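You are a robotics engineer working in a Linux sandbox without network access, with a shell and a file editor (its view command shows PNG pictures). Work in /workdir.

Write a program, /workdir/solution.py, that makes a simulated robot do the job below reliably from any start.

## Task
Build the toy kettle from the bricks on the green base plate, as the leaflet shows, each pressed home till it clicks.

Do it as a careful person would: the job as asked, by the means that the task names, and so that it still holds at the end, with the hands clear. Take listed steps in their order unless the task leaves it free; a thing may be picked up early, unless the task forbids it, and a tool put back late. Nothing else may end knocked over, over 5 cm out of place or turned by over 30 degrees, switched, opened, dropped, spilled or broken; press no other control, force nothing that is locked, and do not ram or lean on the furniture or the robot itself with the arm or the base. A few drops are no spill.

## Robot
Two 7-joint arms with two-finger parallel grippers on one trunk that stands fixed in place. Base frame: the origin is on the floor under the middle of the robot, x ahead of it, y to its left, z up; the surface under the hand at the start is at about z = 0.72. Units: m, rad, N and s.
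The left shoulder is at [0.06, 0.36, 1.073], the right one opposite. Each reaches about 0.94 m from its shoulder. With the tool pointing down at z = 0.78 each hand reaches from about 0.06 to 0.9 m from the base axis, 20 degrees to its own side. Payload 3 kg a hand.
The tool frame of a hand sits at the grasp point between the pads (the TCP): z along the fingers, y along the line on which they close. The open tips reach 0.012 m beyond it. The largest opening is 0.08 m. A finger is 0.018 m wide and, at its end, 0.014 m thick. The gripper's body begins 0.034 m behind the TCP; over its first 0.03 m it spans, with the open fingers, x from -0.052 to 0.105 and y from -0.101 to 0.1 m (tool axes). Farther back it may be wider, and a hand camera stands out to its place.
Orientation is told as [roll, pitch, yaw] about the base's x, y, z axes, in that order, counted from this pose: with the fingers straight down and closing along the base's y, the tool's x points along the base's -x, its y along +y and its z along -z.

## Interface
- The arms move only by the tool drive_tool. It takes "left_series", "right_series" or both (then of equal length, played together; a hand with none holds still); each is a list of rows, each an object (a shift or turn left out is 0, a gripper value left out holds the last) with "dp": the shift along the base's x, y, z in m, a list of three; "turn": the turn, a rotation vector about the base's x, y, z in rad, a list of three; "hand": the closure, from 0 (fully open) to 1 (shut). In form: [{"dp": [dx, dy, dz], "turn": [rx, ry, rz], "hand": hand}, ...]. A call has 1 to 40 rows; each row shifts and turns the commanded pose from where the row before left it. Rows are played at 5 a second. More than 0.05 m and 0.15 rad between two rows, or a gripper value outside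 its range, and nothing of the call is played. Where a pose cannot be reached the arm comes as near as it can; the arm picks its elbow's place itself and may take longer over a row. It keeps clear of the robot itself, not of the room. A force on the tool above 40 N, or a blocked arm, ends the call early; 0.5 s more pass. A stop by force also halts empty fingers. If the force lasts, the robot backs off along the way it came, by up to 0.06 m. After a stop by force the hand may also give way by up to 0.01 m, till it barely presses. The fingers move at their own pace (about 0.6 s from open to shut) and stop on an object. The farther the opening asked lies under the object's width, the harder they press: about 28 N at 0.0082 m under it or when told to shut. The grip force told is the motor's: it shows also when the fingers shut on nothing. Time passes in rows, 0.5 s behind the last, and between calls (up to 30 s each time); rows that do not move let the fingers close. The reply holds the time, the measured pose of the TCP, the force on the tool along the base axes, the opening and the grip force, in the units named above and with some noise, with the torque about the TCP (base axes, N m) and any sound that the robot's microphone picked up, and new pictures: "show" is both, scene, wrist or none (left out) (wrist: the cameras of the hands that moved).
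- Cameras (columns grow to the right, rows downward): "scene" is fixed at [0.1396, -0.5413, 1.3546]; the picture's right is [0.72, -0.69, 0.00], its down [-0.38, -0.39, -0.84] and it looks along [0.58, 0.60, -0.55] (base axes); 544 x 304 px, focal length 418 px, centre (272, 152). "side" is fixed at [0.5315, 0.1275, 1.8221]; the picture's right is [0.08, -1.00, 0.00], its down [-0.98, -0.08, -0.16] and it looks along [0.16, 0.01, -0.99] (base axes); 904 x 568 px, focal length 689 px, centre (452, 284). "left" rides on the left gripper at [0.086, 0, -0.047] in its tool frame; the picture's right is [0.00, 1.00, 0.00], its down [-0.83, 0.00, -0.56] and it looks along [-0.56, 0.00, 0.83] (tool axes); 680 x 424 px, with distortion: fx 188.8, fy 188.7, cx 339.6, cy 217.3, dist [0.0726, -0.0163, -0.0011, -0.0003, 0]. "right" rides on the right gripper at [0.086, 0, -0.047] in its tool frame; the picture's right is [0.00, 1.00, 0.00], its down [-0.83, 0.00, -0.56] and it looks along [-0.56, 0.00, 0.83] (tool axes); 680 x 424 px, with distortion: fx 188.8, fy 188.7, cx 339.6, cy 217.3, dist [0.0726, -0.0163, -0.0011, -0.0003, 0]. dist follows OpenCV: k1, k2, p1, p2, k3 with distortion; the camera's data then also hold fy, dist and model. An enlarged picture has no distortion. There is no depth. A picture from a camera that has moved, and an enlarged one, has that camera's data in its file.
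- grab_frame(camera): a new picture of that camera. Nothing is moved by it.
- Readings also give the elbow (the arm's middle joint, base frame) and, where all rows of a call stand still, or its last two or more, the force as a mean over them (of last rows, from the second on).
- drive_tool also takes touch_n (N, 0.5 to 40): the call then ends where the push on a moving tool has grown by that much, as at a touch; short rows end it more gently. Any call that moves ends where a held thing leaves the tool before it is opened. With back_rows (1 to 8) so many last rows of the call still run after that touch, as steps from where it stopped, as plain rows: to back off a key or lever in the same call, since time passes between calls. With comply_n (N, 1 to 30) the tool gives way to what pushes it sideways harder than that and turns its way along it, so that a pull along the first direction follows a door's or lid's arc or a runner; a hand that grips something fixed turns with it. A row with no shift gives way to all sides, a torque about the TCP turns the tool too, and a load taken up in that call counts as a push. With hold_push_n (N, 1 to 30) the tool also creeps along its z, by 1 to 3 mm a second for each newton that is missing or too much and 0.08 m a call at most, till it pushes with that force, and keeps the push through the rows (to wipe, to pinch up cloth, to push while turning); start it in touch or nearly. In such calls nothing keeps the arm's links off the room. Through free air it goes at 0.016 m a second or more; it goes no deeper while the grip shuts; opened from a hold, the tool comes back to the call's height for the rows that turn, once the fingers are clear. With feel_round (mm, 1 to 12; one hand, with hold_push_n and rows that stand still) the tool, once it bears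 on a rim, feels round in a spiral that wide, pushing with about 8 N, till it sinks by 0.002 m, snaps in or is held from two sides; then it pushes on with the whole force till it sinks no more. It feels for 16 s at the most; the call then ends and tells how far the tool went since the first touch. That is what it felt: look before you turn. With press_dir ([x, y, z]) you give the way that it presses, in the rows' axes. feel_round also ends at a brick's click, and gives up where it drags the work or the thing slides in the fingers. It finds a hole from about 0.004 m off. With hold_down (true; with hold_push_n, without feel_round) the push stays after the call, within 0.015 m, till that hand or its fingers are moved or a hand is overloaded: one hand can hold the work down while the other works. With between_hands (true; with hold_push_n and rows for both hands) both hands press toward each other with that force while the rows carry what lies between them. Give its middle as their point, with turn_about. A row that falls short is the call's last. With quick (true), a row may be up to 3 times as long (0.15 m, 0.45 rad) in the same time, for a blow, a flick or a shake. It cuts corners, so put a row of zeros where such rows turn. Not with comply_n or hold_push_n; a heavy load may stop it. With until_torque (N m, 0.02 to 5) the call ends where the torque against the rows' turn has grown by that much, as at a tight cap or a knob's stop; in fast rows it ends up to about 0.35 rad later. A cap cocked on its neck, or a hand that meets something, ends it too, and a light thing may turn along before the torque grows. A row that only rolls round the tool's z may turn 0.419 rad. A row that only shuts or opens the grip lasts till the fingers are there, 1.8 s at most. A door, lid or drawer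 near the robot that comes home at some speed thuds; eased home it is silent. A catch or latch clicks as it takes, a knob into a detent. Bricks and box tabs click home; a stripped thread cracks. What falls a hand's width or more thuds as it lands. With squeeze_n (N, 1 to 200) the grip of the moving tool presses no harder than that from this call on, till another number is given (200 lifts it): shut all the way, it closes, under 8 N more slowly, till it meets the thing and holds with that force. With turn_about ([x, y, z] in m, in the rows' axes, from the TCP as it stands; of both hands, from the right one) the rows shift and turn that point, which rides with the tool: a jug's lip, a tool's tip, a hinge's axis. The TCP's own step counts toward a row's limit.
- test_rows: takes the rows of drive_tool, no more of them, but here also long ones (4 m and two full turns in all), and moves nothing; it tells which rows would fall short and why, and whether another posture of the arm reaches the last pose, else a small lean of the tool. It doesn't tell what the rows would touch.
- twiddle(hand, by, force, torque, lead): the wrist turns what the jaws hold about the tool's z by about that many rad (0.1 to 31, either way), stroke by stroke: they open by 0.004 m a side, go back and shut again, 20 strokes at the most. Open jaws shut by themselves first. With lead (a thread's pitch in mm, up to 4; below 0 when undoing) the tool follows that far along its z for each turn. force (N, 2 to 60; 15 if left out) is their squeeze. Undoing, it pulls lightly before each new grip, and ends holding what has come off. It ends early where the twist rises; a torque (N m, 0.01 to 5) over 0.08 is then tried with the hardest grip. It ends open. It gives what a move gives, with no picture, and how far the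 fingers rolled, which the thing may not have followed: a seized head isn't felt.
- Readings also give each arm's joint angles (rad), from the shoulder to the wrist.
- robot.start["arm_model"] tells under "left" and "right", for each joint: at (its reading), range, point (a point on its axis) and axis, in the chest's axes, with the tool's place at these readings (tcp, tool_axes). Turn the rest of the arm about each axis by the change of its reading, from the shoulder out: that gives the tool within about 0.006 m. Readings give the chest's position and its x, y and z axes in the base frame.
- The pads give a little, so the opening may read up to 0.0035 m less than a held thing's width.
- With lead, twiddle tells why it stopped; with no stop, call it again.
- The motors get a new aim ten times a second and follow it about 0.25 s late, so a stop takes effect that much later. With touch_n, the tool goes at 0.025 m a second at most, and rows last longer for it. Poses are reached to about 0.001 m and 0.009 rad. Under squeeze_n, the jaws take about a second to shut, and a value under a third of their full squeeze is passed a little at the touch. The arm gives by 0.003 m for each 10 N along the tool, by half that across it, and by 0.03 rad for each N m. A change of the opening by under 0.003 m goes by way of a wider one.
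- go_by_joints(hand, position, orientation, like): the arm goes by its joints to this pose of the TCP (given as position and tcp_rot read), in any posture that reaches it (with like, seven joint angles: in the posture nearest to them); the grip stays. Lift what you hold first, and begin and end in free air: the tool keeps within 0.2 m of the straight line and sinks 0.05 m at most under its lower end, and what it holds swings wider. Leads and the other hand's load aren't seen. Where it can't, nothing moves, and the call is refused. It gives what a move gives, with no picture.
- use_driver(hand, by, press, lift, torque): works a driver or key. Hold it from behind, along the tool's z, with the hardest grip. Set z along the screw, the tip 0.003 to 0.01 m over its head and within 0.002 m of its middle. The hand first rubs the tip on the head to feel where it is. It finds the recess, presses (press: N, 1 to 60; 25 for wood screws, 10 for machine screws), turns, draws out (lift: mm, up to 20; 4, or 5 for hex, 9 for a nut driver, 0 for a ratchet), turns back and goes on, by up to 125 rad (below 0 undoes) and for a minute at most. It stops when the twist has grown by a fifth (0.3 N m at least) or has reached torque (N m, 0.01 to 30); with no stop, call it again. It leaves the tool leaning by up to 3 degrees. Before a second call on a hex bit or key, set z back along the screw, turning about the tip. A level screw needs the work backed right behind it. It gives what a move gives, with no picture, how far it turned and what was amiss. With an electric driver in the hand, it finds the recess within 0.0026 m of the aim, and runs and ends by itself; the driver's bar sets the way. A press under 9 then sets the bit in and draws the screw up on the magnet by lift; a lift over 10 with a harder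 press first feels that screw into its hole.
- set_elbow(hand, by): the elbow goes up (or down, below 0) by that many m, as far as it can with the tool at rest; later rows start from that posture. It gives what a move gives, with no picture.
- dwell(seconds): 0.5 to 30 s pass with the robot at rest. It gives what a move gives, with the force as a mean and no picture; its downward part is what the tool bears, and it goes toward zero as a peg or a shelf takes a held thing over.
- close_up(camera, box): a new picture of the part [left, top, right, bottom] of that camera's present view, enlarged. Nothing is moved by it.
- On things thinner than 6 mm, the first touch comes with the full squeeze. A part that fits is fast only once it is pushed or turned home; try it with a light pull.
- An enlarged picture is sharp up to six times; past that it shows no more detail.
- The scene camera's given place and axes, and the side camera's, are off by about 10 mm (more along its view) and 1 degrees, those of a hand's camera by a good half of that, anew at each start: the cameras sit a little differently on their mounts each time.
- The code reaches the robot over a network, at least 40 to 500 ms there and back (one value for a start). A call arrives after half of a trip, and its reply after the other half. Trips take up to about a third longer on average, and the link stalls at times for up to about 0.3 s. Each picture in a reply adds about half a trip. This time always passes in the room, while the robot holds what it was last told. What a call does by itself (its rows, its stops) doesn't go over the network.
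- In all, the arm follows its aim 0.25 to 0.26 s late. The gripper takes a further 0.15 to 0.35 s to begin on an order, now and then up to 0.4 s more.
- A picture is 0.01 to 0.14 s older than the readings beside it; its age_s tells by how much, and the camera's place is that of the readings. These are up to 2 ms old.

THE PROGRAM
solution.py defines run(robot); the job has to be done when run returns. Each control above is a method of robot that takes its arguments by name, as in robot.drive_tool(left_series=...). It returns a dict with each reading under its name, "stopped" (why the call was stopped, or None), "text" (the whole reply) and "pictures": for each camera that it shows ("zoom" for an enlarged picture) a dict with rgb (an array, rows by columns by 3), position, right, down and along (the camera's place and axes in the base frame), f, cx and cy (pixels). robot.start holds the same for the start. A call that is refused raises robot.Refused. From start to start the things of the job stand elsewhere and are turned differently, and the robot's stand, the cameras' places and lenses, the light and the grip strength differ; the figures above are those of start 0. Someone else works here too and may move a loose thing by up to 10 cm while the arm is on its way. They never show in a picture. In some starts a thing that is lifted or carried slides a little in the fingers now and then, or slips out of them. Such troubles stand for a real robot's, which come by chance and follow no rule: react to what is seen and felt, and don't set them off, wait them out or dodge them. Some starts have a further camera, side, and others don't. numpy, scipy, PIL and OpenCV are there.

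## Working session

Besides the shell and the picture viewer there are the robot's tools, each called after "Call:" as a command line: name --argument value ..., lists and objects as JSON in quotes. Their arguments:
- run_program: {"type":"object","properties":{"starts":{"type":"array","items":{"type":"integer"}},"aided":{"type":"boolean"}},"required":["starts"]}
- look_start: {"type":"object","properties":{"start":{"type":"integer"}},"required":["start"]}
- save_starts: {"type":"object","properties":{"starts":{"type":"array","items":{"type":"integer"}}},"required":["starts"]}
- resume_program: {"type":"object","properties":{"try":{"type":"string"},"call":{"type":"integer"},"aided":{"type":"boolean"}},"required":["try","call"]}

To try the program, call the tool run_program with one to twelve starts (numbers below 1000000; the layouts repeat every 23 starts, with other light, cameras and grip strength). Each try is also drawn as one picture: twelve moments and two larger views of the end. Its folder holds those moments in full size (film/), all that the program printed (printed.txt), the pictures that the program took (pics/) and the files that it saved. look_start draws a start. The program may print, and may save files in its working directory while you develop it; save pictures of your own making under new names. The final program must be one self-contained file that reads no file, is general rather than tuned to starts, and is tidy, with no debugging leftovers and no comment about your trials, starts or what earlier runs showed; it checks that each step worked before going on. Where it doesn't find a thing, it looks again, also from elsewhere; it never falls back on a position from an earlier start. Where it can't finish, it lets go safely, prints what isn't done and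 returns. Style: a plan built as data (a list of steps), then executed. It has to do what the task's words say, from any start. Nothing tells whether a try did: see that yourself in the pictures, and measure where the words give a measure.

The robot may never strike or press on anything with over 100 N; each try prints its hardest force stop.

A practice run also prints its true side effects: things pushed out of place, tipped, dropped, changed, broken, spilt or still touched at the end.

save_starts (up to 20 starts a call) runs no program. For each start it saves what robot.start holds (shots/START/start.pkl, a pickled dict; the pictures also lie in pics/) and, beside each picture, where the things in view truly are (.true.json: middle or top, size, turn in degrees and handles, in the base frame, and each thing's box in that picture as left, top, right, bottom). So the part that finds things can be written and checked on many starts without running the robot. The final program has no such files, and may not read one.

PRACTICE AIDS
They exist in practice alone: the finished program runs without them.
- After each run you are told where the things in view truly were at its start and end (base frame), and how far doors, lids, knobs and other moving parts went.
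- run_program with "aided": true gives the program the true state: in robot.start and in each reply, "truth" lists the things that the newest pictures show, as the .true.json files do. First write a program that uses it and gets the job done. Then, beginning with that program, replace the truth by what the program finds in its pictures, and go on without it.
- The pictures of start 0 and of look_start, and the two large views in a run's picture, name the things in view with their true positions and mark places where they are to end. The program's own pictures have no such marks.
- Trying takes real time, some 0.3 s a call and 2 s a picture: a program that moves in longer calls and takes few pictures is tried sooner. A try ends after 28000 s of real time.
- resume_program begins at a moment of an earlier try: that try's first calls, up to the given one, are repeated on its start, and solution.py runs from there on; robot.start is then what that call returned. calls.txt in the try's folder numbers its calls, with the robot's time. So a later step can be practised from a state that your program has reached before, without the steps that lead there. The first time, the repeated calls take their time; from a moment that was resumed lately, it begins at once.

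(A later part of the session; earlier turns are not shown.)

Call:
run_program --starts '[135,136,137,138,139,140,141,142,143,144,145,146]'

```text
start 135: the program ran to its end; ended at 675 s after 403 calls; force stops 1, the hardest at 40 N; side effects: none; picture: runs/038_start135/film.png
truly, at the start (base frame, m): green base plate middle [0.769, 0.037, 0.725], turned -100.0 degrees; red two-by-six brick middle [0.811, -0.263, 0.732], turned -80.0 degrees; red two-by-eight brick middle [0.758, 0.354, 0.732], turned -74.0 degrees; white two-by-two brick middle [0.791, -0.113, 0.732], turned 109.0 degrees; red two-by-two sloped brick middle [0.935, 0.303, 0.732], turned -107.0 degrees; red two-by-two sloped brick middle [0.753, 0.229, 0.732], turned 62.0 degrees; red two-by-two sloped brick middle [0.879, 0.308, 0.732], turned -61.0 degrees; yellow two-by-two building plate middle [0.686, -0.15, 0.725], turned -85.0 degrees; blue one-by-two brick middle [0.693, 0.371, 0.732], turned 116.0 degrees; blue one-by-two brick middle [0.704, 0.457, 0.732], turned 98.0 degrees; blue two-by-four arch brick middle [0.634, -0.048, 0.732], turned -78.0 degrees; yellow two-by-two building plate middle [0.669, 0.224, 0.725], turned 73.0 degrees
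truly, at the end (base frame, m): green base plate middle [0.768, 0.036, 0.725], turned -101.0 degrees; red two-by-six brick middle [0.771, 0.052, 0.738], turned -101.0 degrees; red two-by-eight brick middle [0.768, 0.036, 0.757], turned -101.0 degrees; white two-by-two brick middle [0.771, 0.052, 0.777], turned 79.0 degrees; red two-by-two sloped brick middle [0.759, -0.011, 0.776], turned 79.0 degrees; red two-by-two sloped brick middle [0.777, 0.083, 0.776], turned 79.0 degrees; red two-by-two sloped brick middle [0.765, 0.021, 0.777], turned -101.0 degrees; yellow two-by-two building plate middle [0.771, 0.052, 0.789], turned -101.0 degrees; blue one-by-two brick middle [0.766, 0.028, 0.796], turned -11.0 degrees; blue one-by-two brick middle [0.775, 0.076, 0.796], turned -11.0 degrees; blue two-by-four arch brick middle [0.771, 0.052, 0.815], turned -101.0 degrees; yellow two-by-two building plate middle [0.756, -0.027, 0.789], turned -11.0 degrees
The kettle is built.

start 136: the program ran to its end; ended at 734 s after 398 calls; force stops 1, the hardest at 41 N; side effects: none; picture: runs/038_start136/film.png
truly, at the start (base frame, m): green base plate middle [0.781, 0.106, 0.725], turned -84.0 degrees; red two-by-six brick middle [0.768, -0.275, 0.732], turned -95.0 degrees; red two-by-eight brick middle [0.755, 0.423, 0.732], turned -114.0 degrees; white two-by-two brick middle [0.864, -0.116, 0.732], turned 106.0 degrees; red two-by-two sloped brick middle [0.856, 0.454, 0.732], turned -97.0 degrees; red two-by-two sloped brick middle [0.828, 0.24, 0.732], turned 101.0 degrees; red two-by-two sloped brick middle [0.734, 0.238, 0.732], turned -80.0 degrees; yellow two-by-two building plate middle [0.638, -0.034, 0.725], turned -87.0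 degrees; blue one-by-two brick middle [0.771, 0.3, 0.732], turned 78.0 degrees; blue one-by-two brick middle [0.616, 0.314, 0.732], turned 106.0 degrees; blue two-by-four arch brick middle [0.746, -0.125, 0.732], turned -107.0 degrees; yellow two-by-two building plate middle [0.677, 0.226, 0.725], turned 130.0 degrees
truly, at the end (base frame, m): green base plate middle [0.758, 0.116, 0.725], turned -85.0 degrees; red two-by-six brick middle [0.756, 0.132, 0.738], turned -85.0 degrees; red two-by-eight brick middle [0.758, 0.116, 0.757], turned -85.0 degrees; white two-by-two brick middle [0.756, 0.132, 0.777], turned 95.0 degrees; red two-by-two sloped brick middle [0.762, 0.068, 0.777], turned 95.0 degrees; red two-by-two sloped brick middle [0.753, 0.164, 0.777], turned 95.0 degrees; red two-by-two sloped brick middle [0.759, 0.1, 0.777], turned -85.0 degrees; yellow two-by-two building plate middle [0.764, 0.052, 0.789], turned -85.0 degrees; blue one-by-two brick middle [0.754, 0.156, 0.796], turned 5.0 degrees; blue one-by-two brick middle [0.758, 0.108, 0.796], turned 5.0 degrees; blue two-by-four arch brick middle [0.756, 0.132, 0.815], turned -85.0 degrees; yellow two-by-two building plate middle [0.756, 0.132, 0.789], turned 95.0 degrees
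! bring the parts and the plate within reach: the red sloped is not where it was
The kettle is built.

start 137: the program ran to its end; ended at 780 s after 410 calls; force stops 2, the hardest at 40 N; side effects: none; picture: runs/038_start137/film.png
truly, at the start (base frame, m): green base plate middle [0.754, 0.096, 0.725], turned -66.0 degrees; red two-by-six brick middle [0.766, -0.268, 0.732], turned -61.0 degrees; red two-by-eight brick middle [0.761, 0.369, 0.732], turned -90.0 degrees; white two-by-two brick middle [0.847, -0.11, 0.732], turned 69.0 degrees; red two-by-two sloped brick middle [0.934, 0.382, 0.732], turned -111.0 degrees; red two-by-two sloped brick middle [0.842, 0.241, 0.732], turned 97.0 degrees; red two-by-two sloped brick middle [0.844, 0.388, 0.732], turned -75.0 degrees; yellow two-by-two building plate middle [0.708, -0.157, 0.725], turned -68.0 degrees; blue one-by-two brick middle [0.626, 0.288, 0.732], turned 58.0 degrees; blue one-by-two brick middle [0.714, 0.486, 0.732], turned 65.0 degrees; blue two-by-four arch brick middle [0.746, -0.086, 0.732], turned -105.0 degrees; yellow two-by-two building plate middle [0.689, 0.316, 0.725], turned 77.0 degrees
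truly, at the end (base frame, m): green base plate middle [0.745, 0.099, 0.725], turned -64.0 degrees; red two-by-six brick middle [0.738, 0.113, 0.738], turned -64.0 degrees; red two-by-eight brick middle [0.745, 0.099, 0.757], turned -64.0 degrees; white two-by-two brick middle [0.738, 0.113, 0.777], turned 116.0 degrees; red two-by-two sloped brick middle [0.766, 0.056, 0.776], turned 116.0 degrees; red two-by-two sloped brick middle [0.723, 0.142, 0.777], turned 116.0 degrees; red two-by-two sloped brick middle [0.752, 0.084, 0.777], turned -64.0 degrees; yellow two-by-two building plate middle [0.737, 0.113, 0.789], turned -63.0 degrees; blue one-by-two brick middle [0.748, 0.092, 0.796], turned 26.0 degrees; blue one-by-two brick middle [0.727, 0.135, 0.796], turned 26.0 degrees; blue two-by-four arch brick middle [0.738, 0.113, 0.815], turned 116.0 degrees; yellow two-by-two building plate middle [0.773, 0.041, 0.789], turned 26.0 degrees
! bring the parts and the plate within reach: the red sloped lies otherwise than it seemed
! set the red sloped at column 2: the part slipped out of the fingers
The kettle is built.

start 138: the program ran to its end; ended at 682 s after 386 calls; force stops 0; side effects: none; picture: runs/038_start138/film.png
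truly, at the start (base frame, m): green base plate middle [0.742, 0.093, 0.725], turned -98.0 degrees; red two-by-six brick middle [0.798, -0.287, 0.732], turned -96.0 degrees; red two-by-eight brick middle [0.769, 0.264, 0.732], turned -79.0 degrees; white two-by-two brick middle [0.856, -0.145, 0.732], turned 112.0 degrees; red two-by-two sloped brick middle [0.778, 0.471, 0.732], turned -94.0 degrees; red two-by-two sloped brick middle [0.855, 0.261, 0.732], turned 124.0 degrees; red two-by-two sloped brick middle [0.848, 0.336, 0.732], turned -83.0 degrees; yellow two-by-two building plate middle [0.792, -0.166, 0.725], turned -67.0 degrees; blue one-by-two brick middle [0.633, 0.334, 0.732], turned 84.0 degrees; blue one-by-two brick middle [0.614, 0.421, 0.732], turned 73.0 degrees; blue two-by-four arch brick middle [0.763, -0.081, 0.732], turned -54.0 degrees; yellow two-by-two building plate middle [0.679, 0.292, 0.725], turned 86.0 degrees
truly, at the end (base frame, m): green base plate middle [0.729, 0.097, 0.725], turned -100.0 degrees; red two-by-six brick middle [0.732, 0.113, 0.738], turned -100.0 degrees; red two-by-eight brick middle [0.729, 0.097, 0.757], turned -100.0 degrees; white two-by-two brick middle [0.731, 0.113, 0.776], turned 170.0 degrees; red two-by-two sloped brick middle [0.72, 0.05, 0.776], turned 80.0 degrees; red two-by-two sloped brick middle [0.737, 0.144, 0.777], turned 80.0 degrees; red two-by-two sloped brick middle [0.726, 0.081, 0.776], turned -100.0 degrees; yellow two-by-two building plate middle [0.731, 0.113, 0.789], turned -100.0 degrees; blue one-by-two brick middle [0.727, 0.089, 0.796], turned -10.0 degrees; blue one-by-two brick middle [0.736, 0.136, 0.796], turned -10.0 degrees; blue two-by-four arch brick middle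 [0.731, 0.113, 0.815], turned -100.0 degrees; yellow two-by-two building plate middle [0.718, 0.034, 0.789], turned 80.0 degrees
The kettle is built.

start 139: the program ran to its end; ended at 710 s after 350 calls; force stops 1, the hardest at 40 N; side effects: none; picture: runs/038_start139/film.png
truly, at the start (base frame, m): green base plate middle [0.748, 0.081, 0.725], turned -125.0 degrees; red two-by-six brick middle [0.658, -0.236, 0.732], turned -56.0 degrees; red two-by-eight brick middle [0.743, 0.408, 0.732], turned -101.0 degrees; white two-by-two brick middle [0.744, -0.071, 0.732], turned 106.0 degrees; red two-by-two sloped brick middle [0.914, 0.39, 0.732], turned -57.0 degrees; red two-by-two sloped brick middle [0.814, 0.231, 0.732], turned 122.0 degrees; red two-by-two sloped brick middle [0.824, 0.397, 0.732], turned -103.0 degrees; yellow two-by-two building plate middle [0.708, -0.135, 0.725], turned -85.0 degrees; blue one-by-two brick middle [0.642, 0.373, 0.732], turned 97.0 degrees; blue one-by-two brick middle [0.687, 0.464, 0.732], turned 80.0 degrees; blue two-by-four arch brick middle [0.89, -0.079, 0.732], turned -78.0 degrees; yellow two-by-two building plate middle [0.666, 0.275, 0.725], turned 90.0 degrees
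truly, at the end (base frame, m): green base plate middle [0.741, 0.09, 0.725], turned -124.0 degrees; red two-by-six brick middle [0.75, 0.103, 0.738], turned -124.0 degrees; red two-by-eight brick middle [0.741, 0.09, 0.757], turned -124.0 degrees; white two-by-two brick middle [0.75, 0.103, 0.777], turned 146.0 degrees; red two-by-two sloped brick middle [0.732, 0.076, 0.776], turned -124.0 degrees; red two-by-two sloped brick middle [0.768, 0.13, 0.776], turned 56.0 degrees; red two-by-two sloped brick middle [0.714, 0.05, 0.777], turned 56.0 degrees; yellow two-by-two building plate middle [0.705, 0.036, 0.789], turned 56.0 degrees; blue one-by-two brick middle [0.736, 0.083, 0.796], turned -34.0 degrees; blue one-by-two brick middle [0.763, 0.123, 0.796], turned -34.0 degrees; blue two-by-four arch brick middle [0.75, 0.103, 0.815], turned -124.0 degrees; yellow two-by-two building plate middle [0.75, 0.103, 0.789], turned 56.0 degrees
! set the blue one-by-two at column 6: the blue one-by-two is not where it was
The kettle is built.

start 140: the program ran to its end; ended at 941 s after 478 calls; force stops 0; side effects: none; picture: runs/038_start140/film.png
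truly, at the start (base frame, m): green base plate middle [0.786, 0.051, 0.725], turned -89.0 degrees; red two-by-six brick middle [0.845, -0.194, 0.732], turned -66.0 degrees; red two-by-eight brick middle [0.755, 0.314, 0.732], turned -108.0 degrees; white two-by-two brick middle [0.773, -0.087, 0.732], turned 52.0 degrees; red two-by-two sloped brick middle [0.938, 0.323, 0.732], turned -77.0 degrees; red two-by-two sloped brick middle [0.739, 0.201, 0.732], turned 119.0 degrees; red two-by-two sloped brick middle [0.855, 0.34, 0.732], turned -92.0 degrees; yellow two-by-two building plate middle [0.654, -0.105, 0.725], turned -118.0 degrees; blue one-by-two brick middle [0.72, 0.428, 0.732], turned 60.0 degrees; blue one-by-two brick middle [0.644, 0.35, 0.732], turned 120.0 degrees; blue two-by-four arch brick middle [0.663, -0.013, 0.732], turned -97.0 degrees; yellow two-by-two building plate middle [0.659, 0.212, 0.725], turned 68.0 degrees
truly, at the end (base frame, m): green base plate middle [0.784, 0.051, 0.725], turned -91.0 degrees; red two-by-six brick middle [0.784, 0.067, 0.738], turned -91.0 degrees; red two-by-eight brick middle [0.784, 0.051, 0.757], turned 89.0 degrees; white two-by-two brick middle [0.784, 0.067, 0.777], turned 89.0 degrees; red two-by-two sloped brick middle [0.784, 0.035, 0.776], turned -91.0 degrees; red two-by-two sloped brick middle [0.785, 0.099, 0.777], turned 89.0 degrees; red two-by-two sloped brick middle [0.784, 0.003, 0.777], turned 89.0 degrees; yellow two-by-two building plate middle [0.784, 0.067, 0.79], turned -91.0 degrees; blue one-by-two brick middle [0.785, 0.091, 0.796], turned -1.0 degrees; blue one-by-two brick middle [0.784, 0.043, 0.796], turned -1.0 degrees; blue two-by-four arch brick middle [0.784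, 0.067, 0.815], turned -91.0 degrees; yellow two-by-two building plate middle [0.783, -0.013, 0.789], turned 0.0 degrees
! bring the parts and the plate within reach: the red sloped is not where it was
! bring the parts and the plate within reach: the red sloped lies otherwise than it seemed
! bring the parts and the plate within reach: the part slipped out of the fingers
The kettle is built.

start 141: the program ran to its end; ended at 791 s after 402 calls; force stops 1, the hardest at 40 N; side effects: none; picture: runs/038_start141/film.png
truly, at the start (base frame, m): green base plate middle [0.784, 0.062, 0.725], turned -58.0 degrees; red two-by-six brick middle [0.7, -0.278, 0.732], turned -78.0 degrees; red two-by-eight brick middle [0.757, 0.39, 0.732], turned -112.0 degrees; white two-by-two brick middle [0.824, -0.114, 0.732], turned 72.0 degrees; red two-by-two sloped brick middle [0.888, 0.429, 0.732], turned -92.0 degrees; red two-by-two sloped brick middle [0.76, 0.192, 0.732], turned 112.0 degrees; red two-by-two sloped brick middle [0.859, 0.278, 0.732], turned -83.0 degrees; yellow two-by-two building plate middle [0.649, -0.037, 0.725], turned -104.0 degrees; blue one-by-two brick middle [0.646, 0.373, 0.732], turned 86.0 degrees; blue one-by-two brick middle [0.691, 0.462, 0.732], turned 108.0 degrees; blue two-by-four arch brick middle [0.759, -0.152, 0.732], turned -85.0 degrees; yellow two-by-two building plate middle [0.628, 0.166, 0.725], turned 106.0 degrees
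truly, at the end (base frame, m): green base plate middle [0.785, 0.064, 0.725], turned -58.0 degrees; red two-by-six brick middle [0.776, 0.077, 0.738], turned -58.0 degrees; red two-by-eight brick middle [0.784, 0.064, 0.757], turned -58.0 degrees; white two-by-two brick middle [0.776, 0.077, 0.777], turned 32.0 degrees; red two-by-two sloped brick middle [0.81, 0.023, 0.776], turned 122.0 degrees; red two-by-two sloped brick middle [0.759, 0.105, 0.777], turned 122.0 degrees; red two-by-two sloped brick middle [0.793, 0.05, 0.777], turned -58.0 degrees; yellow two-by-two building plate middle [0.818, 0.009, 0.789], turned -58.0 degrees; blue one-by-two brick middle [0.763, 0.098, 0.796], turned 32.0 degrees; blue one-by-two brick middle [0.789, 0.057, 0.796], turned 32.0 degrees; blue two-by-four arch brick middle [0.776, 0.077, 0.815], turned 122.0 degrees; yellow two-by-two building plate middle [0.776, 0.077, 0.789], turned 122.0 degrees
The kettle is built.

start 142: the program ran to its end; ended at 757 s after 359 calls; force stops 0; side effects: none; picture: runs/038_start142/film.png
truly, at the start (base frame, m): green base plate middle [0.75, 0.105, 0.725], turned -97.0 degrees; red two-by-six brick middle [0.676, -0.27, 0.732], turned -105.0 degrees; red two-by-eight brick middle [0.741, 0.415, 0.732], turned -96.0 degrees; white two-by-two brick middle [0.797, -0.081, 0.732], turned 111.0 degrees; red two-by-two sloped brick middle [0.886, 0.47, 0.732], turned -90.0 degrees; red two-by-two sloped brick middle [0.926, 0.299, 0.732], turned 84.0 degrees; red two-by-two sloped brick middle [0.767, 0.26, 0.732], turned -94.0 degrees; yellow two-by-two building plate middle [0.672, -0.021, 0.725], turned -58.0 degrees; blue one-by-two brick middle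 [0.76, 0.311, 0.732], turned 60.0 degrees; blue one-by-two brick middle [0.679, 0.393, 0.732], turned 98.0 degrees; blue two-by-four arch brick middle [0.851, -0.009, 0.732], turned -85.0 degrees; yellow two-by-two building plate middle [0.705, 0.289, 0.725], turned 83.0 degrees
truly, at the end (base frame, m): green base plate middle [0.75, 0.117, 0.725], turned -98.0 degrees; red two-by-six brick middle [0.752, 0.133, 0.738], turned -98.0 degrees; red two-by-eight brick middle [0.75, 0.117, 0.757], turned -98.0 degrees; white two-by-two brick middle [0.752, 0.133, 0.777], turned 82.0 degrees; red two-by-two sloped brick middle [0.743, 0.07, 0.776], turned 82.0 degrees; red two-by-two sloped brick middle [0.757, 0.165, 0.777], turned 81.0 degrees; red two-by-two sloped brick middle [0.747, 0.101, 0.776], turned -98.0 degrees; yellow two-by-two building plate middle [0.74, 0.054, 0.789], turned 172.0 degrees; blue one-by-two brick middle [0.755, 0.157, 0.796], turned -9.0 degrees; blue one-by-two brick middle [0.748, 0.109, 0.796], turned -8.0 degrees; blue two-by-four arch brick middle [0.752, 0.133, 0.815], turned -99.0 degrees; yellow two-by-two building plate middle [0.752, 0.133, 0.789], turned -8.0 degrees
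The kettle is built.

start 143: the program ran to its end; ended at 705 s after 421 calls; force stops 1, the hardest at 40 N; side effects: none; picture: runs/038_start143/film.png
truly, at the start (base frame, m): green base plate middle [0.818, 0.097, 0.725], turned -86.0 degrees; red two-by-six brick middle [0.671, -0.204, 0.732], turned -56.0 degrees; red two-by-eight brick middle [0.748, 0.36, 0.732], turned -76.0 degrees; white two-by-two brick middle [0.821, -0.144, 0.732], turned 102.0 degrees; red two-by-two sloped brick middle [0.927, 0.319, 0.732], turned -115.0 degrees; red two-by-two sloped brick middle [0.854, 0.297, 0.732], turned 109.0 degrees; red two-by-two sloped brick middle [0.845, 0.373, 0.732], turned -63.0 degrees; yellow two-by-two building plate middle [0.646, 0.004, 0.725], turned -105.0 degrees; blue one-by-two brick middle [0.694, 0.345, 0.732], turned 93.0 degrees; blue one-by-two brick middle [0.715, 0.483, 0.732], turned 80.0 degrees; blue two-by-four arch brick middle [0.711, -0.017, 0.732], turned -73.0 degrees; yellow two-by-two building plate middle [0.671, 0.19, 0.725], turned 122.0 degrees
truly, at the end (base frame, m): green base plate middle [0.818, 0.098, 0.725], turned -86.0 degrees; red two-by-six brick middle [0.817, 0.114, 0.738], turned -86.0 degrees; red two-by-eight brick middle [0.818, 0.098, 0.757], turned -86.0 degrees; white two-by-two brick middle [0.817, 0.114, 0.777], turned 94.0 degrees; red two-by-two sloped brick middle [0.819, 0.083, 0.776], turned -86.0 degrees; red two-by-two sloped brick middle [0.815, 0.146, 0.777], turned 94.0 degrees; red two-by-two sloped brick middle [0.821, 0.051, 0.777], turned 94.0 degrees; yellow two-by-two building plate middle [0.817, 0.114, 0.79], turned -86.0 degrees; blue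 one-by-two brick middle [0.818, 0.091, 0.796], turned 4.0 degrees; blue one-by-two brick middle [0.815, 0.138, 0.796], turned 4.0 degrees; blue two-by-four arch brick middle [0.817, 0.114, 0.815], turned -86.0 degrees; yellow two-by-two building plate middle [0.822, 0.035, 0.789], turned 4.0 degrees
! bring the parts and the plate within reach: the part slipped out of the fingers
The kettle is built.

start 144: the program ran to its end; ended at 682 s after 391 calls; force stops 1, the hardest at 40 N; side effects: none; picture: runs/038_start144/film.png
truly, at the start (base frame, m): green base plate middle [0.808, 0.105, 0.725], turned -63.0 degrees; red two-by-six brick middle [0.763, -0.285, 0.732], turned -53.0 degrees; red two-by-eight brick middle [0.775, 0.331, 0.732], turned -91.0 degrees; white two-by-two brick middle [0.749, -0.136, 0.732], turned 115.0 degrees; red two-by-two sloped brick middle [0.88, 0.332, 0.732], turned -89.0 degrees; red two-by-two sloped brick middle [0.91, 0.262, 0.732], turned 90.0 degrees; red two-by-two sloped brick middle [0.724, 0.388, 0.732], turned -72.0 degrees; yellow two-by-two building plate middle [0.682, -0.128, 0.725], turned -83.0 degrees; blue one-by-two brick middle [0.686, 0.238, 0.732], turned 84.0 degrees; blue one-by-two brick middle [0.752, 0.459, 0.732], turned 110.0 degrees; blue two-by-four arch brick middle [0.724, -0.04, 0.732], turned -85.0 degrees; yellow two-by-two building plate middle [0.646, 0.305, 0.725], turned 76.0 degrees
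truly, at the end (base frame, m): green base plate middle [0.807, 0.104, 0.725], turned -65.0 degrees; red two-by-six brick middle [0.801, 0.119, 0.738], turned -65.0 degrees; red two-by-eight brick middle [0.807, 0.104, 0.757], turned -65.0 degrees; white two-by-two brick middle [0.801, 0.119, 0.777], turned 115.0 degrees; red two-by-two sloped brick middle [0.814, 0.09, 0.776], turned -66.0 degrees; red two-by-two sloped brick middle [0.787, 0.148, 0.777], turned 115.0 degrees; red two-by-two sloped brick middle [0.827, 0.061, 0.776], turned 115.0 degrees; yellow two-by-two building plate middle [0.834, 0.046, 0.789], turned -65.0 degrees; blue one-by-two brick middle [0.791, 0.14, 0.796], turned 24.0 degrees; blue one-by-two brick middle [0.81, 0.097, 0.796], turned 24.0 degrees; blue two-by-four arch brick middle [0.801, 0.119, 0.815], turned -66.0 degrees; yellow two-by-two building plate middle [0.801, 0.119, 0.789], turned 25.0 degrees
The kettle is built.

start 145: the program ran to its end; ended at 806 s after 419 calls; force stops 1, the hardest at 40 N; side effects: none; picture: runs/038_start145/film.png
truly, at the start (base frame, m): green base plate middle [0.732, 0.085, 0.725], turned -77.0 degrees; red two-by-six brick middle [0.774, -0.22, 0.732], turned -85.0 degrees; red two-by-eight brick middle [0.765, 0.283, 0.732], turned -98.0 degrees; white two-by-two brick middle [0.832, -0.106, 0.732], turned 72.0 degrees; red two-by-two sloped brick middle [0.848, 0.436, 0.732], turned -63.0 degrees; red two-by-two sloped brick middle [0.837, 0.254, 0.732], turned 73.0 degrees; red two-by-two sloped brick middle [0.735, 0.403, 0.732], turned -94.0 degrees; yellow two-by-two building plate middle [0.624, -0.106, 0.725], turned -115.0 degrees; blue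 one-by-two brick middle [0.66, 0.342, 0.732], turned 77.0 degrees; blue one-by-two brick middle [0.699, 0.464, 0.732], turned 100.0 degrees; blue two-by-four arch brick middle [0.757, -0.09, 0.732], turned -74.0 degrees; yellow two-by-two building plate middle [0.681, 0.265, 0.725], turned 74.0 degrees
truly, at the end (base frame, m): green base plate middle [0.827, 0.071, 0.725], turned -76.0 degrees; red two-by-six brick middle [0.823, 0.087, 0.738], turned -76.0 degrees; red two-by-eight brick middle [0.827, 0.071, 0.757], turned -76.0 degrees; white two-by-two brick middle [0.823, 0.087, 0.777], turned 104.0 degrees; red two-by-two sloped brick middle [0.831, 0.056, 0.776], turned -76.0 degrees; red two-by-two sloped brick middle [0.816, 0.118, 0.777], turned 104.0 degrees; red two-by-two sloped brick middle [0.839, 0.024, 0.776], turned 104.0 degrees; yellow two-by-two building plate middle [0.823, 0.086, 0.789], turned -76.0 degrees; blue one-by-two brick middle [0.818, 0.11, 0.796], turned 14.0 degrees; blue one-by-two brick middle [0.829, 0.063, 0.796], turned 14.0 degrees; blue two-by-four arch brick middle [0.823, 0.087, 0.815], turned -76.0 degrees; yellow two-by-two building plate middle [0.843, 0.009, 0.789], turned 14.0 degrees
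! set the red xsix at column 2: the model is not where it was
! set the red sloped at column 6: the part slipped out of the fingers
The kettle is built.

start 146: the program ran to its end; ended at 738 s after 408 calls; force stops 0; side effects: none; picture: runs/038_start146/film.png
truly, at the start (base frame, m): green base plate middle [0.77, 0.049, 0.725], turned -75.0 degrees; red two-by-six brick middle [0.834, -0.204, 0.732], turned -116.0 degrees; red two-by-eight brick middle [0.756, 0.359, 0.732], turned -67.0 degrees; white two-by-two brick middle [0.866, -0.11, 0.732], turned 54.0 degrees; red two-by-two sloped brick middle [0.907, 0.397, 0.732], turned -106.0 degrees; red two-by-two sloped brick middle [0.841, 0.288, 0.732], turned 124.0 degrees; red two-by-two sloped brick middle [0.846, 0.373, 0.732], turned -98.0 degrees; yellow two-by-two building plate middle [0.628, -0.116, 0.725], turned -69.0 degrees; blue one-by-two brick middle [0.634, 0.348, 0.732], turned 107.0 degrees; blue one-by-two brick middle [0.718, 0.461, 0.732], turned 72.0 degrees; blue two-by-four arch brick middle [0.656, -0.028, 0.732], turned -102.0 degrees; yellow two-by-two building plate middle [0.694, 0.258, 0.725], turned 98.0 degrees
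truly, at the end (base frame, m): green base plate middle [0.772, 0.05, 0.725], turned -75.0 degrees; red two-by-six brick middle [0.768, 0.065, 0.738], turned -75.0 degrees; red two-by-eight brick middle [0.772, 0.05, 0.757], turned -75.0 degrees; white two-by-two brick middle [0.767, 0.065, 0.777], turned 15.0 degrees; red two-by-two sloped brick middle [0.784, 0.004, 0.777], turned 105.0 degrees; red two-by-two sloped brick middle [0.759, 0.096, 0.777], turned 105.0 degrees; red two-by-two sloped brick middle [0.776, 0.034, 0.777], turned -75.0 degrees; yellow two-by-two building plate middle [0.767, 0.065, 0.789], turned -75.0 degrees; blue one-by-two brick middle [0.774, 0.042, 0.796], turned 15.0 degrees; blue one-by-two brick middle [0.761, 0.089, 0.796], turned 15.0 degrees; blue two-by-four arch brick middle [0.767, 0.065, 0.815], turned -75.0 degrees; yellow two-by-two building plate middle [0.788, -0.012, 0.789], turned 105.0 degrees
! set the red sloped at column 8: the part slipped out of the fingers
The kettle is built.
```

```bash
cd /workdir && cat tmp/sum.sh; tmp/sum.sh 038 2>&1 | cut -c1-200 | head -40; grep -h CALIB runs/038_*/log.txt | awk '{printf "%s/%.2f ", $4, $NF}'; echo; for s in 145 140; do echo == $s; grep -v -E "^ *[0-9.]+ #[0-9]+ +(\.|look|inspect|->|measure_model|PRINT model|SNAP|tuck|search_fallen|fit|aim_at|stands|GAUGE)" runs/038_start$s/log.txt | cut -c1-150 | head -42; done
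```

```text
#!/bin/bash
# tmp/sum.sh RUN: key lines of a log
W=260 ./L $1 $2 $3 | grep -E "PRINT [A-Z]|STRAY| take | lay |END|Error|force on|blocked" | sed -E 's/PRINT //; s/Setback while trying to/!/; s/two-by-/x/g; s/ brick//g' | cut -c1-${C:-170}
#58 take left <blue arch bric [656.24 -28.67 720.26] 78.3 q0.92> <grip c0.0 [0. 0. 15.4] sw[0. -0. 0.] y90 o74>
#65 lay left [627. -15. 720.26] 67.5
#71 take right <red xsix [834.9 -205.45 720.26] 63.7 q0.84> <grip c0.4 [-11.93 0. 15.4] sw[0. -0. 0.] y0 o42>
#77 lay right [687. -90. 720.26] 112.5
#83 take left <red sloped bri [840.93 287.52 720.26] 123.5 q0.78> <grip c0.0 [0. 0. 15.4] sw[0. -0. 0.] y180 o42>
#89 lay left [807. 255. 720.26] 112.5
#95 take left <red sloped bri [845.88 372.4 720.26] -98.3 q0.81> <grip c0.0 [0. 0. 15.4] sw[0. -0. 0.] y0 o42>
#100 lay left [807. 405. 720.26] -67.5
#106 take right <white xt [865.69 -109.92 720.26] 53.4 q0.65> <grip c3.9 [0. 9.8 18.44] sw[-36. 0. 0.] y90 o42>
#112 lay right [615. 75. 720.26] 90.0
#118 take left <red sloped bri [906.47 396.55 720.26] -105.7 q0.85> <grip c6.3 [2.54 -9.47 16.3] sw[19. 5. -0.] y-75 o49>
#124 lay left [807. 480. 720.26] 0.0
#139 take left <red xsix [685.6 -91.53 720.26] 112.8 q0.89> <grip c0.0 [0. 0. 19.4] sw[0. -0. 0.] y180 o42>
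#177 take left <red xeig [756.13 357.97 720.26] 112.7 q0.84> <grip c0.0 [16. -0. 15.4] sw[0. -0. 0.] y180 o42>
#209 take left <white xt [613.86 74.28 720.26] 90.3 q0.94> <grip c0.0 [0. 0. 15.4] sw[0. -0. 0.] y-90 o42>
#227 take left <red sloped bri [807.49 253.37 720.26] 112.4 q0.67> <grip c0.0 [0. 0. 15.4] sw[0. -0. 0.] y180 o42>
#246 take left <red sloped bri [806.78 406.22 720.26] -67.7 q0.77> <grip c0.0 [0. 0. 15.4] sw[0. -0. 0.] y0 o42>
#265 take left <yellow x [628.54 -116.17 720.26] 21.4 q0.86> <grip c0.0 [0. 0. 13.7] sw[0. -0. 0.] y-90 o42>
#282 take left <red sloped bri [805.9 485.29 720.26] 1.3 q0.91> <grip c0.0 [0. 0. 15.4] sw[0. -0. 0.] y180 o42>
#288 ! set the red sloped at column 8: the part slipped out of the fingers
#296 take left <red sloped bri [781.19 323.24 720.26] 1.2 q0.84> <grip c0.0 [0. 0. 15.4] sw[0. -0. 0.] y180 o42>
#324 take left <blue one-by-tw [718.42 460.57 720.26] 161.4 q0.93> <grip c0.0 [0. 0. 20.4] sw[0. -0. 0.] y180 o42>
#343 take left <blue one-by-tw [634.64 347.1 720.26] 16.8 q0.94> <grip c0.0 [0. 0. 20.4] sw[0. -0. 0.] y0 o42>
#362 take left <yellow x [694.22 256.67 720.26] 7.9 q0.81> <grip c0.0 [0. 7. 13.7] sw[0. -0. 0.] y-90 o42>
#379 take left <blue arch bric [627.35 -16.31 720.26] 67.2 q0.90> <grip c0.0 [0. 0. 15.4] sw[0. -0. 0.] y180 o42>
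#408 The kettle is built.
#408 END real 1154 cpu 75
8/0.52 8/0.45 8/0.57 8/0.43 8/0.48 8/0.46 8/0.45 8/0.43 8/0.50 8/0.60 8/0.41 8/0.44 
== 145
   0.0 #0 calibrate_cameras
   0.0 #0  sight_plate
  59.4 #34  CALIB 8 [732.08  85.08 719.98] 0.40955157243394297
  59.4 #34 locate_leaflet
 115.5 #73 take right <blue arch bric [756.53 -90.87 719.98] 105.9 q0.88> <grip c0.0 [ 0.   0.  15.4] sw[ 0. -0.  0.] y0 o42>
 129.1 #78 lay right [699.   -75.   719.98] 112.5
 139.2 #84 take right <red two-by-six [ 773.03 -220.51  719.98] 95.1 q0.79> <grip c0.0 [ 0.   0.  15.4] sw[ 0. -0.  0.] y0 o42>
 149.5 #89 lay right [627.    15.   719.98] 90.0
 162.1 #95 take right <white two-by-t [ 832.5  -106.45  719.98] 72.0 q0.78> <grip c1.0 [ 0.    0.   17.04] sw[-12.   0.   0.] y90 o42>
 173.5 #100 lay right [ 615.   -180.    719.98] 90.0
 185.6 #106 take left <red sloped bri [847.37 435.63 719.98] -63.2 q0.82> <grip c1.0 [ 0.    0.   17.04] sw[ -0. -12.   0.] y180 o42>
 205.7 #112 lay left [807.   435.   719.98] -67.5
 216.0 #118 build <red two-by-six c1>
 216.0 #118  take left <red two-by-six [627.89  14.61 719.98] 90.0 q0.89> <grip c0.0 [ 0.   0.  19.4] sw[ 0. -0.  0.] y180 o42>
 234.7 #125  seat <red two-by-six c1>
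 237.8 #128 PRINT Setback while trying to set the red two-by-six brick at column 2: the model is not where it was
 237.8 #128 recover
 241.2 #129  refind_model
 266.6 #141  lay left [627.   435.   719.98] -90.0
 283.6 #148 build <red two-by-six c1>
 283.6 #148  slide_plate [741.28 103.41 719.98] -75.6
 304.2 #156   refind_model
 308.2 #159  take left <red two-by-six [627.18 434.32 719.98] -90.1 q0.86> <grip c0.0 [ 0.   0.  19.4] sw[ 0. -0.  0.] y0 o42>
 320.6 #164  seat <red two-by-six c1>
 340.9 #173   PRINT seat 0 3.98
 342.2 #174   model_hangs <red two-by-six c1>
 350.2 #181  press_home <red two-by-six c1>
 361.3 #186   PRINT home 1 -0.08
 364.1 #189 build <red two-by-eig c1>
 364.1 #189  take left <red two-by-eig [764.74 282.96 719.98] 81.6 q0.84> <grip c0.0 [16.  -0.  15.4] sw[ 0. -0.  0.] y180 o42>
 373.8 #194  seat <red two-by-eig c1>
 392.8 #203   PRINT seat 1 3.13
 394.2 #204   model_hangs <red two-by-eig c1>
 401.9 #211  press_home <red two-by-eig c1>
 411.2 #215   PRINT home 2 -0.28
 413.9 #218 build <white two-by-t c3>
 413.9 #218  take left <white two-by-t [ 615.94 -179.83  719.98] 90.2 q0.91> <grip c0.0 [ 0.   0.  15.4] sw[ 0. -0.  0.] y180 o42>
 424.6 #223  seat <white two-by-t c3>
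 441.7 #231   PRINT seat 3 0.07
 446.1 #235 build <red sloped bri c1>
 446.1 #235  take left <red sloped bri [836.92 254.11 719.98] 72.9 q0.77> <grip c0.0 [ 0.   0.  15.4] sw[ 0. -0.  0.] y180 o42>
 455.5 #240  seat <red sloped bri c1>
== 140
   0.0 #0 calibrate_cameras
   0.0 #0  sight_plate
  55.6 #32  CALIB 8 [786.05  50.82 719.53] 0.46367526097606954
  55.6 #32 locate_leaflet
 116.0 #77 take left <blue arch bric [663.4  -12.88 719.53] 83.0 q0.92> <grip c0.0 [ 0.   0.  15.4] sw[ 0. -0.  0.] y90 o74>
 137.8 #83 lay left [627.   -15.   719.53] 67.5
 147.6 #89 take right <white two-by-t [772.97 -87.12 719.53] 52.1 q0.66> <grip c0.0 [ 0.   0.  15.4] sw[ 0. -0.  0.] y0 o42>
 165.3 #95 lay right [699.   -60.   719.53] 67.5
 175.3 #101 take right <red two-by-six [ 844.78 -193.53  719.53] 113.8 q0.80> <grip c3.3 [ 0.    0.   20.28] sw[-10.  -0.   0.] y0 o46>
 186.0 #106 lay right [ 627.   -165.    719.53] 135.0
 198.0 #112 take left <red sloped bri [855.49 340.06 719.53] -92.4 q0.84> <grip c2.7 [ 0.    0.   17.04] sw[ 3. 12. -0.] y-15 o49>
 216.4 #118 lay left [807.   420.   719.53] -90.0
 226.5 #124 take left <red sloped bri [938.06 322.53 719.53] -76.4 q0.85> <grip c7.6 [-2.54 -9.47 16.94] sw[35. -9.  0.] y-105 o49>
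 233.0 #126 PRINT Setback while trying to bring the parts and the plate within reach: the red sloped brick is not where it was
 233.0 #126 recover
 236.4 #128  refind_model
 259.5 #140 slide_plate [738.29  71.19 719.53] -89.2
 275.1 #146  refind_model
 279.1 #149 take left <red two-by-eig [755.34 314.01 719.53] 72.3 q0.86> <grip c0.0 [ 0.   0.  15.4] sw[ 0. -0.  0.] y180 o42>
 290.9 #154 lay left [771.   285.   719.53] 135.0
 304.0 #160 rake_in [<red two-by-eig [770.87 284.66 719.53] 135.0 q0.93> <grip c4.9 [51.8   0.   18.31] sw[ 0. 44. -0.] y0 o42> <red sloped bri [1019.
 304.0 #160  take left <red two-by-eig [770.87 284.66 719.53] 135.0 q0.93> <grip c4.9 [51.8   0.   18.31] sw[ 0. 44. -0.] y0 o42>
 359.4 #175  lay left [687.   315.   719.53] -135.0
 378.8 #182 take left <blue one-by-tw [643.63 349.94 719.53] 30.2 q0.89> <grip c0.0 [ 0.   0.  15.4] sw[ 0. -0.  0.] y-90 o26>
 391.3 #187 lay left [639.   360.   719.53] 22.5
 401.2 #193 take left <red sloped bri [884.57 331.3  719.53] -56.8 q0.87> <grip c3.9 [-0.   -9.8  15.54] sw[12. -0.  0.] y90 o42>
 407.1 #195 PRINT Setback while trying to bring the parts and the plate within reach: the red sloped brick lies otherwise than it seemed
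 407.1 #195 recover
 410.6 #197  refind_model
 418.9 #202 take left <red sloped bri [885.45 329.54 719.53] -52.6 q0.86> <grip c4.3 [ 0.    0.   21.78] sw[ 10. -12.   0.] y1 o46>
 433.2 #209 lay left [807.   330.   719.53] -90.0
 436.5 #210 PRINT Setback while trying to bring the parts and the plate within reach: the part slipped out of the fingers
 436.5 #210 recover
 439.7 #212  refind_model
 447.9 #218 build <red two-by-six c1>
 447.9 #218  take left <red two-by-six [ 628.34 -162.91  719.53] 135.0 q0.89> <grip c0.0 [ 0.   0.  19.4] sw[ 0. -0.  0.] y180 o42>
 461.7 #223  seat <red two-by-six c1>
 479.8 #232   PRINT seat 0 3.65
 481.1 #233   model_hangs <red two-by-six c1>
 488.5 #240  press_home <red two-by-six c1>
 501.1 #246   PRINT home 1 0.47
 503.8 #249 build <red two-by-eig c1>
```

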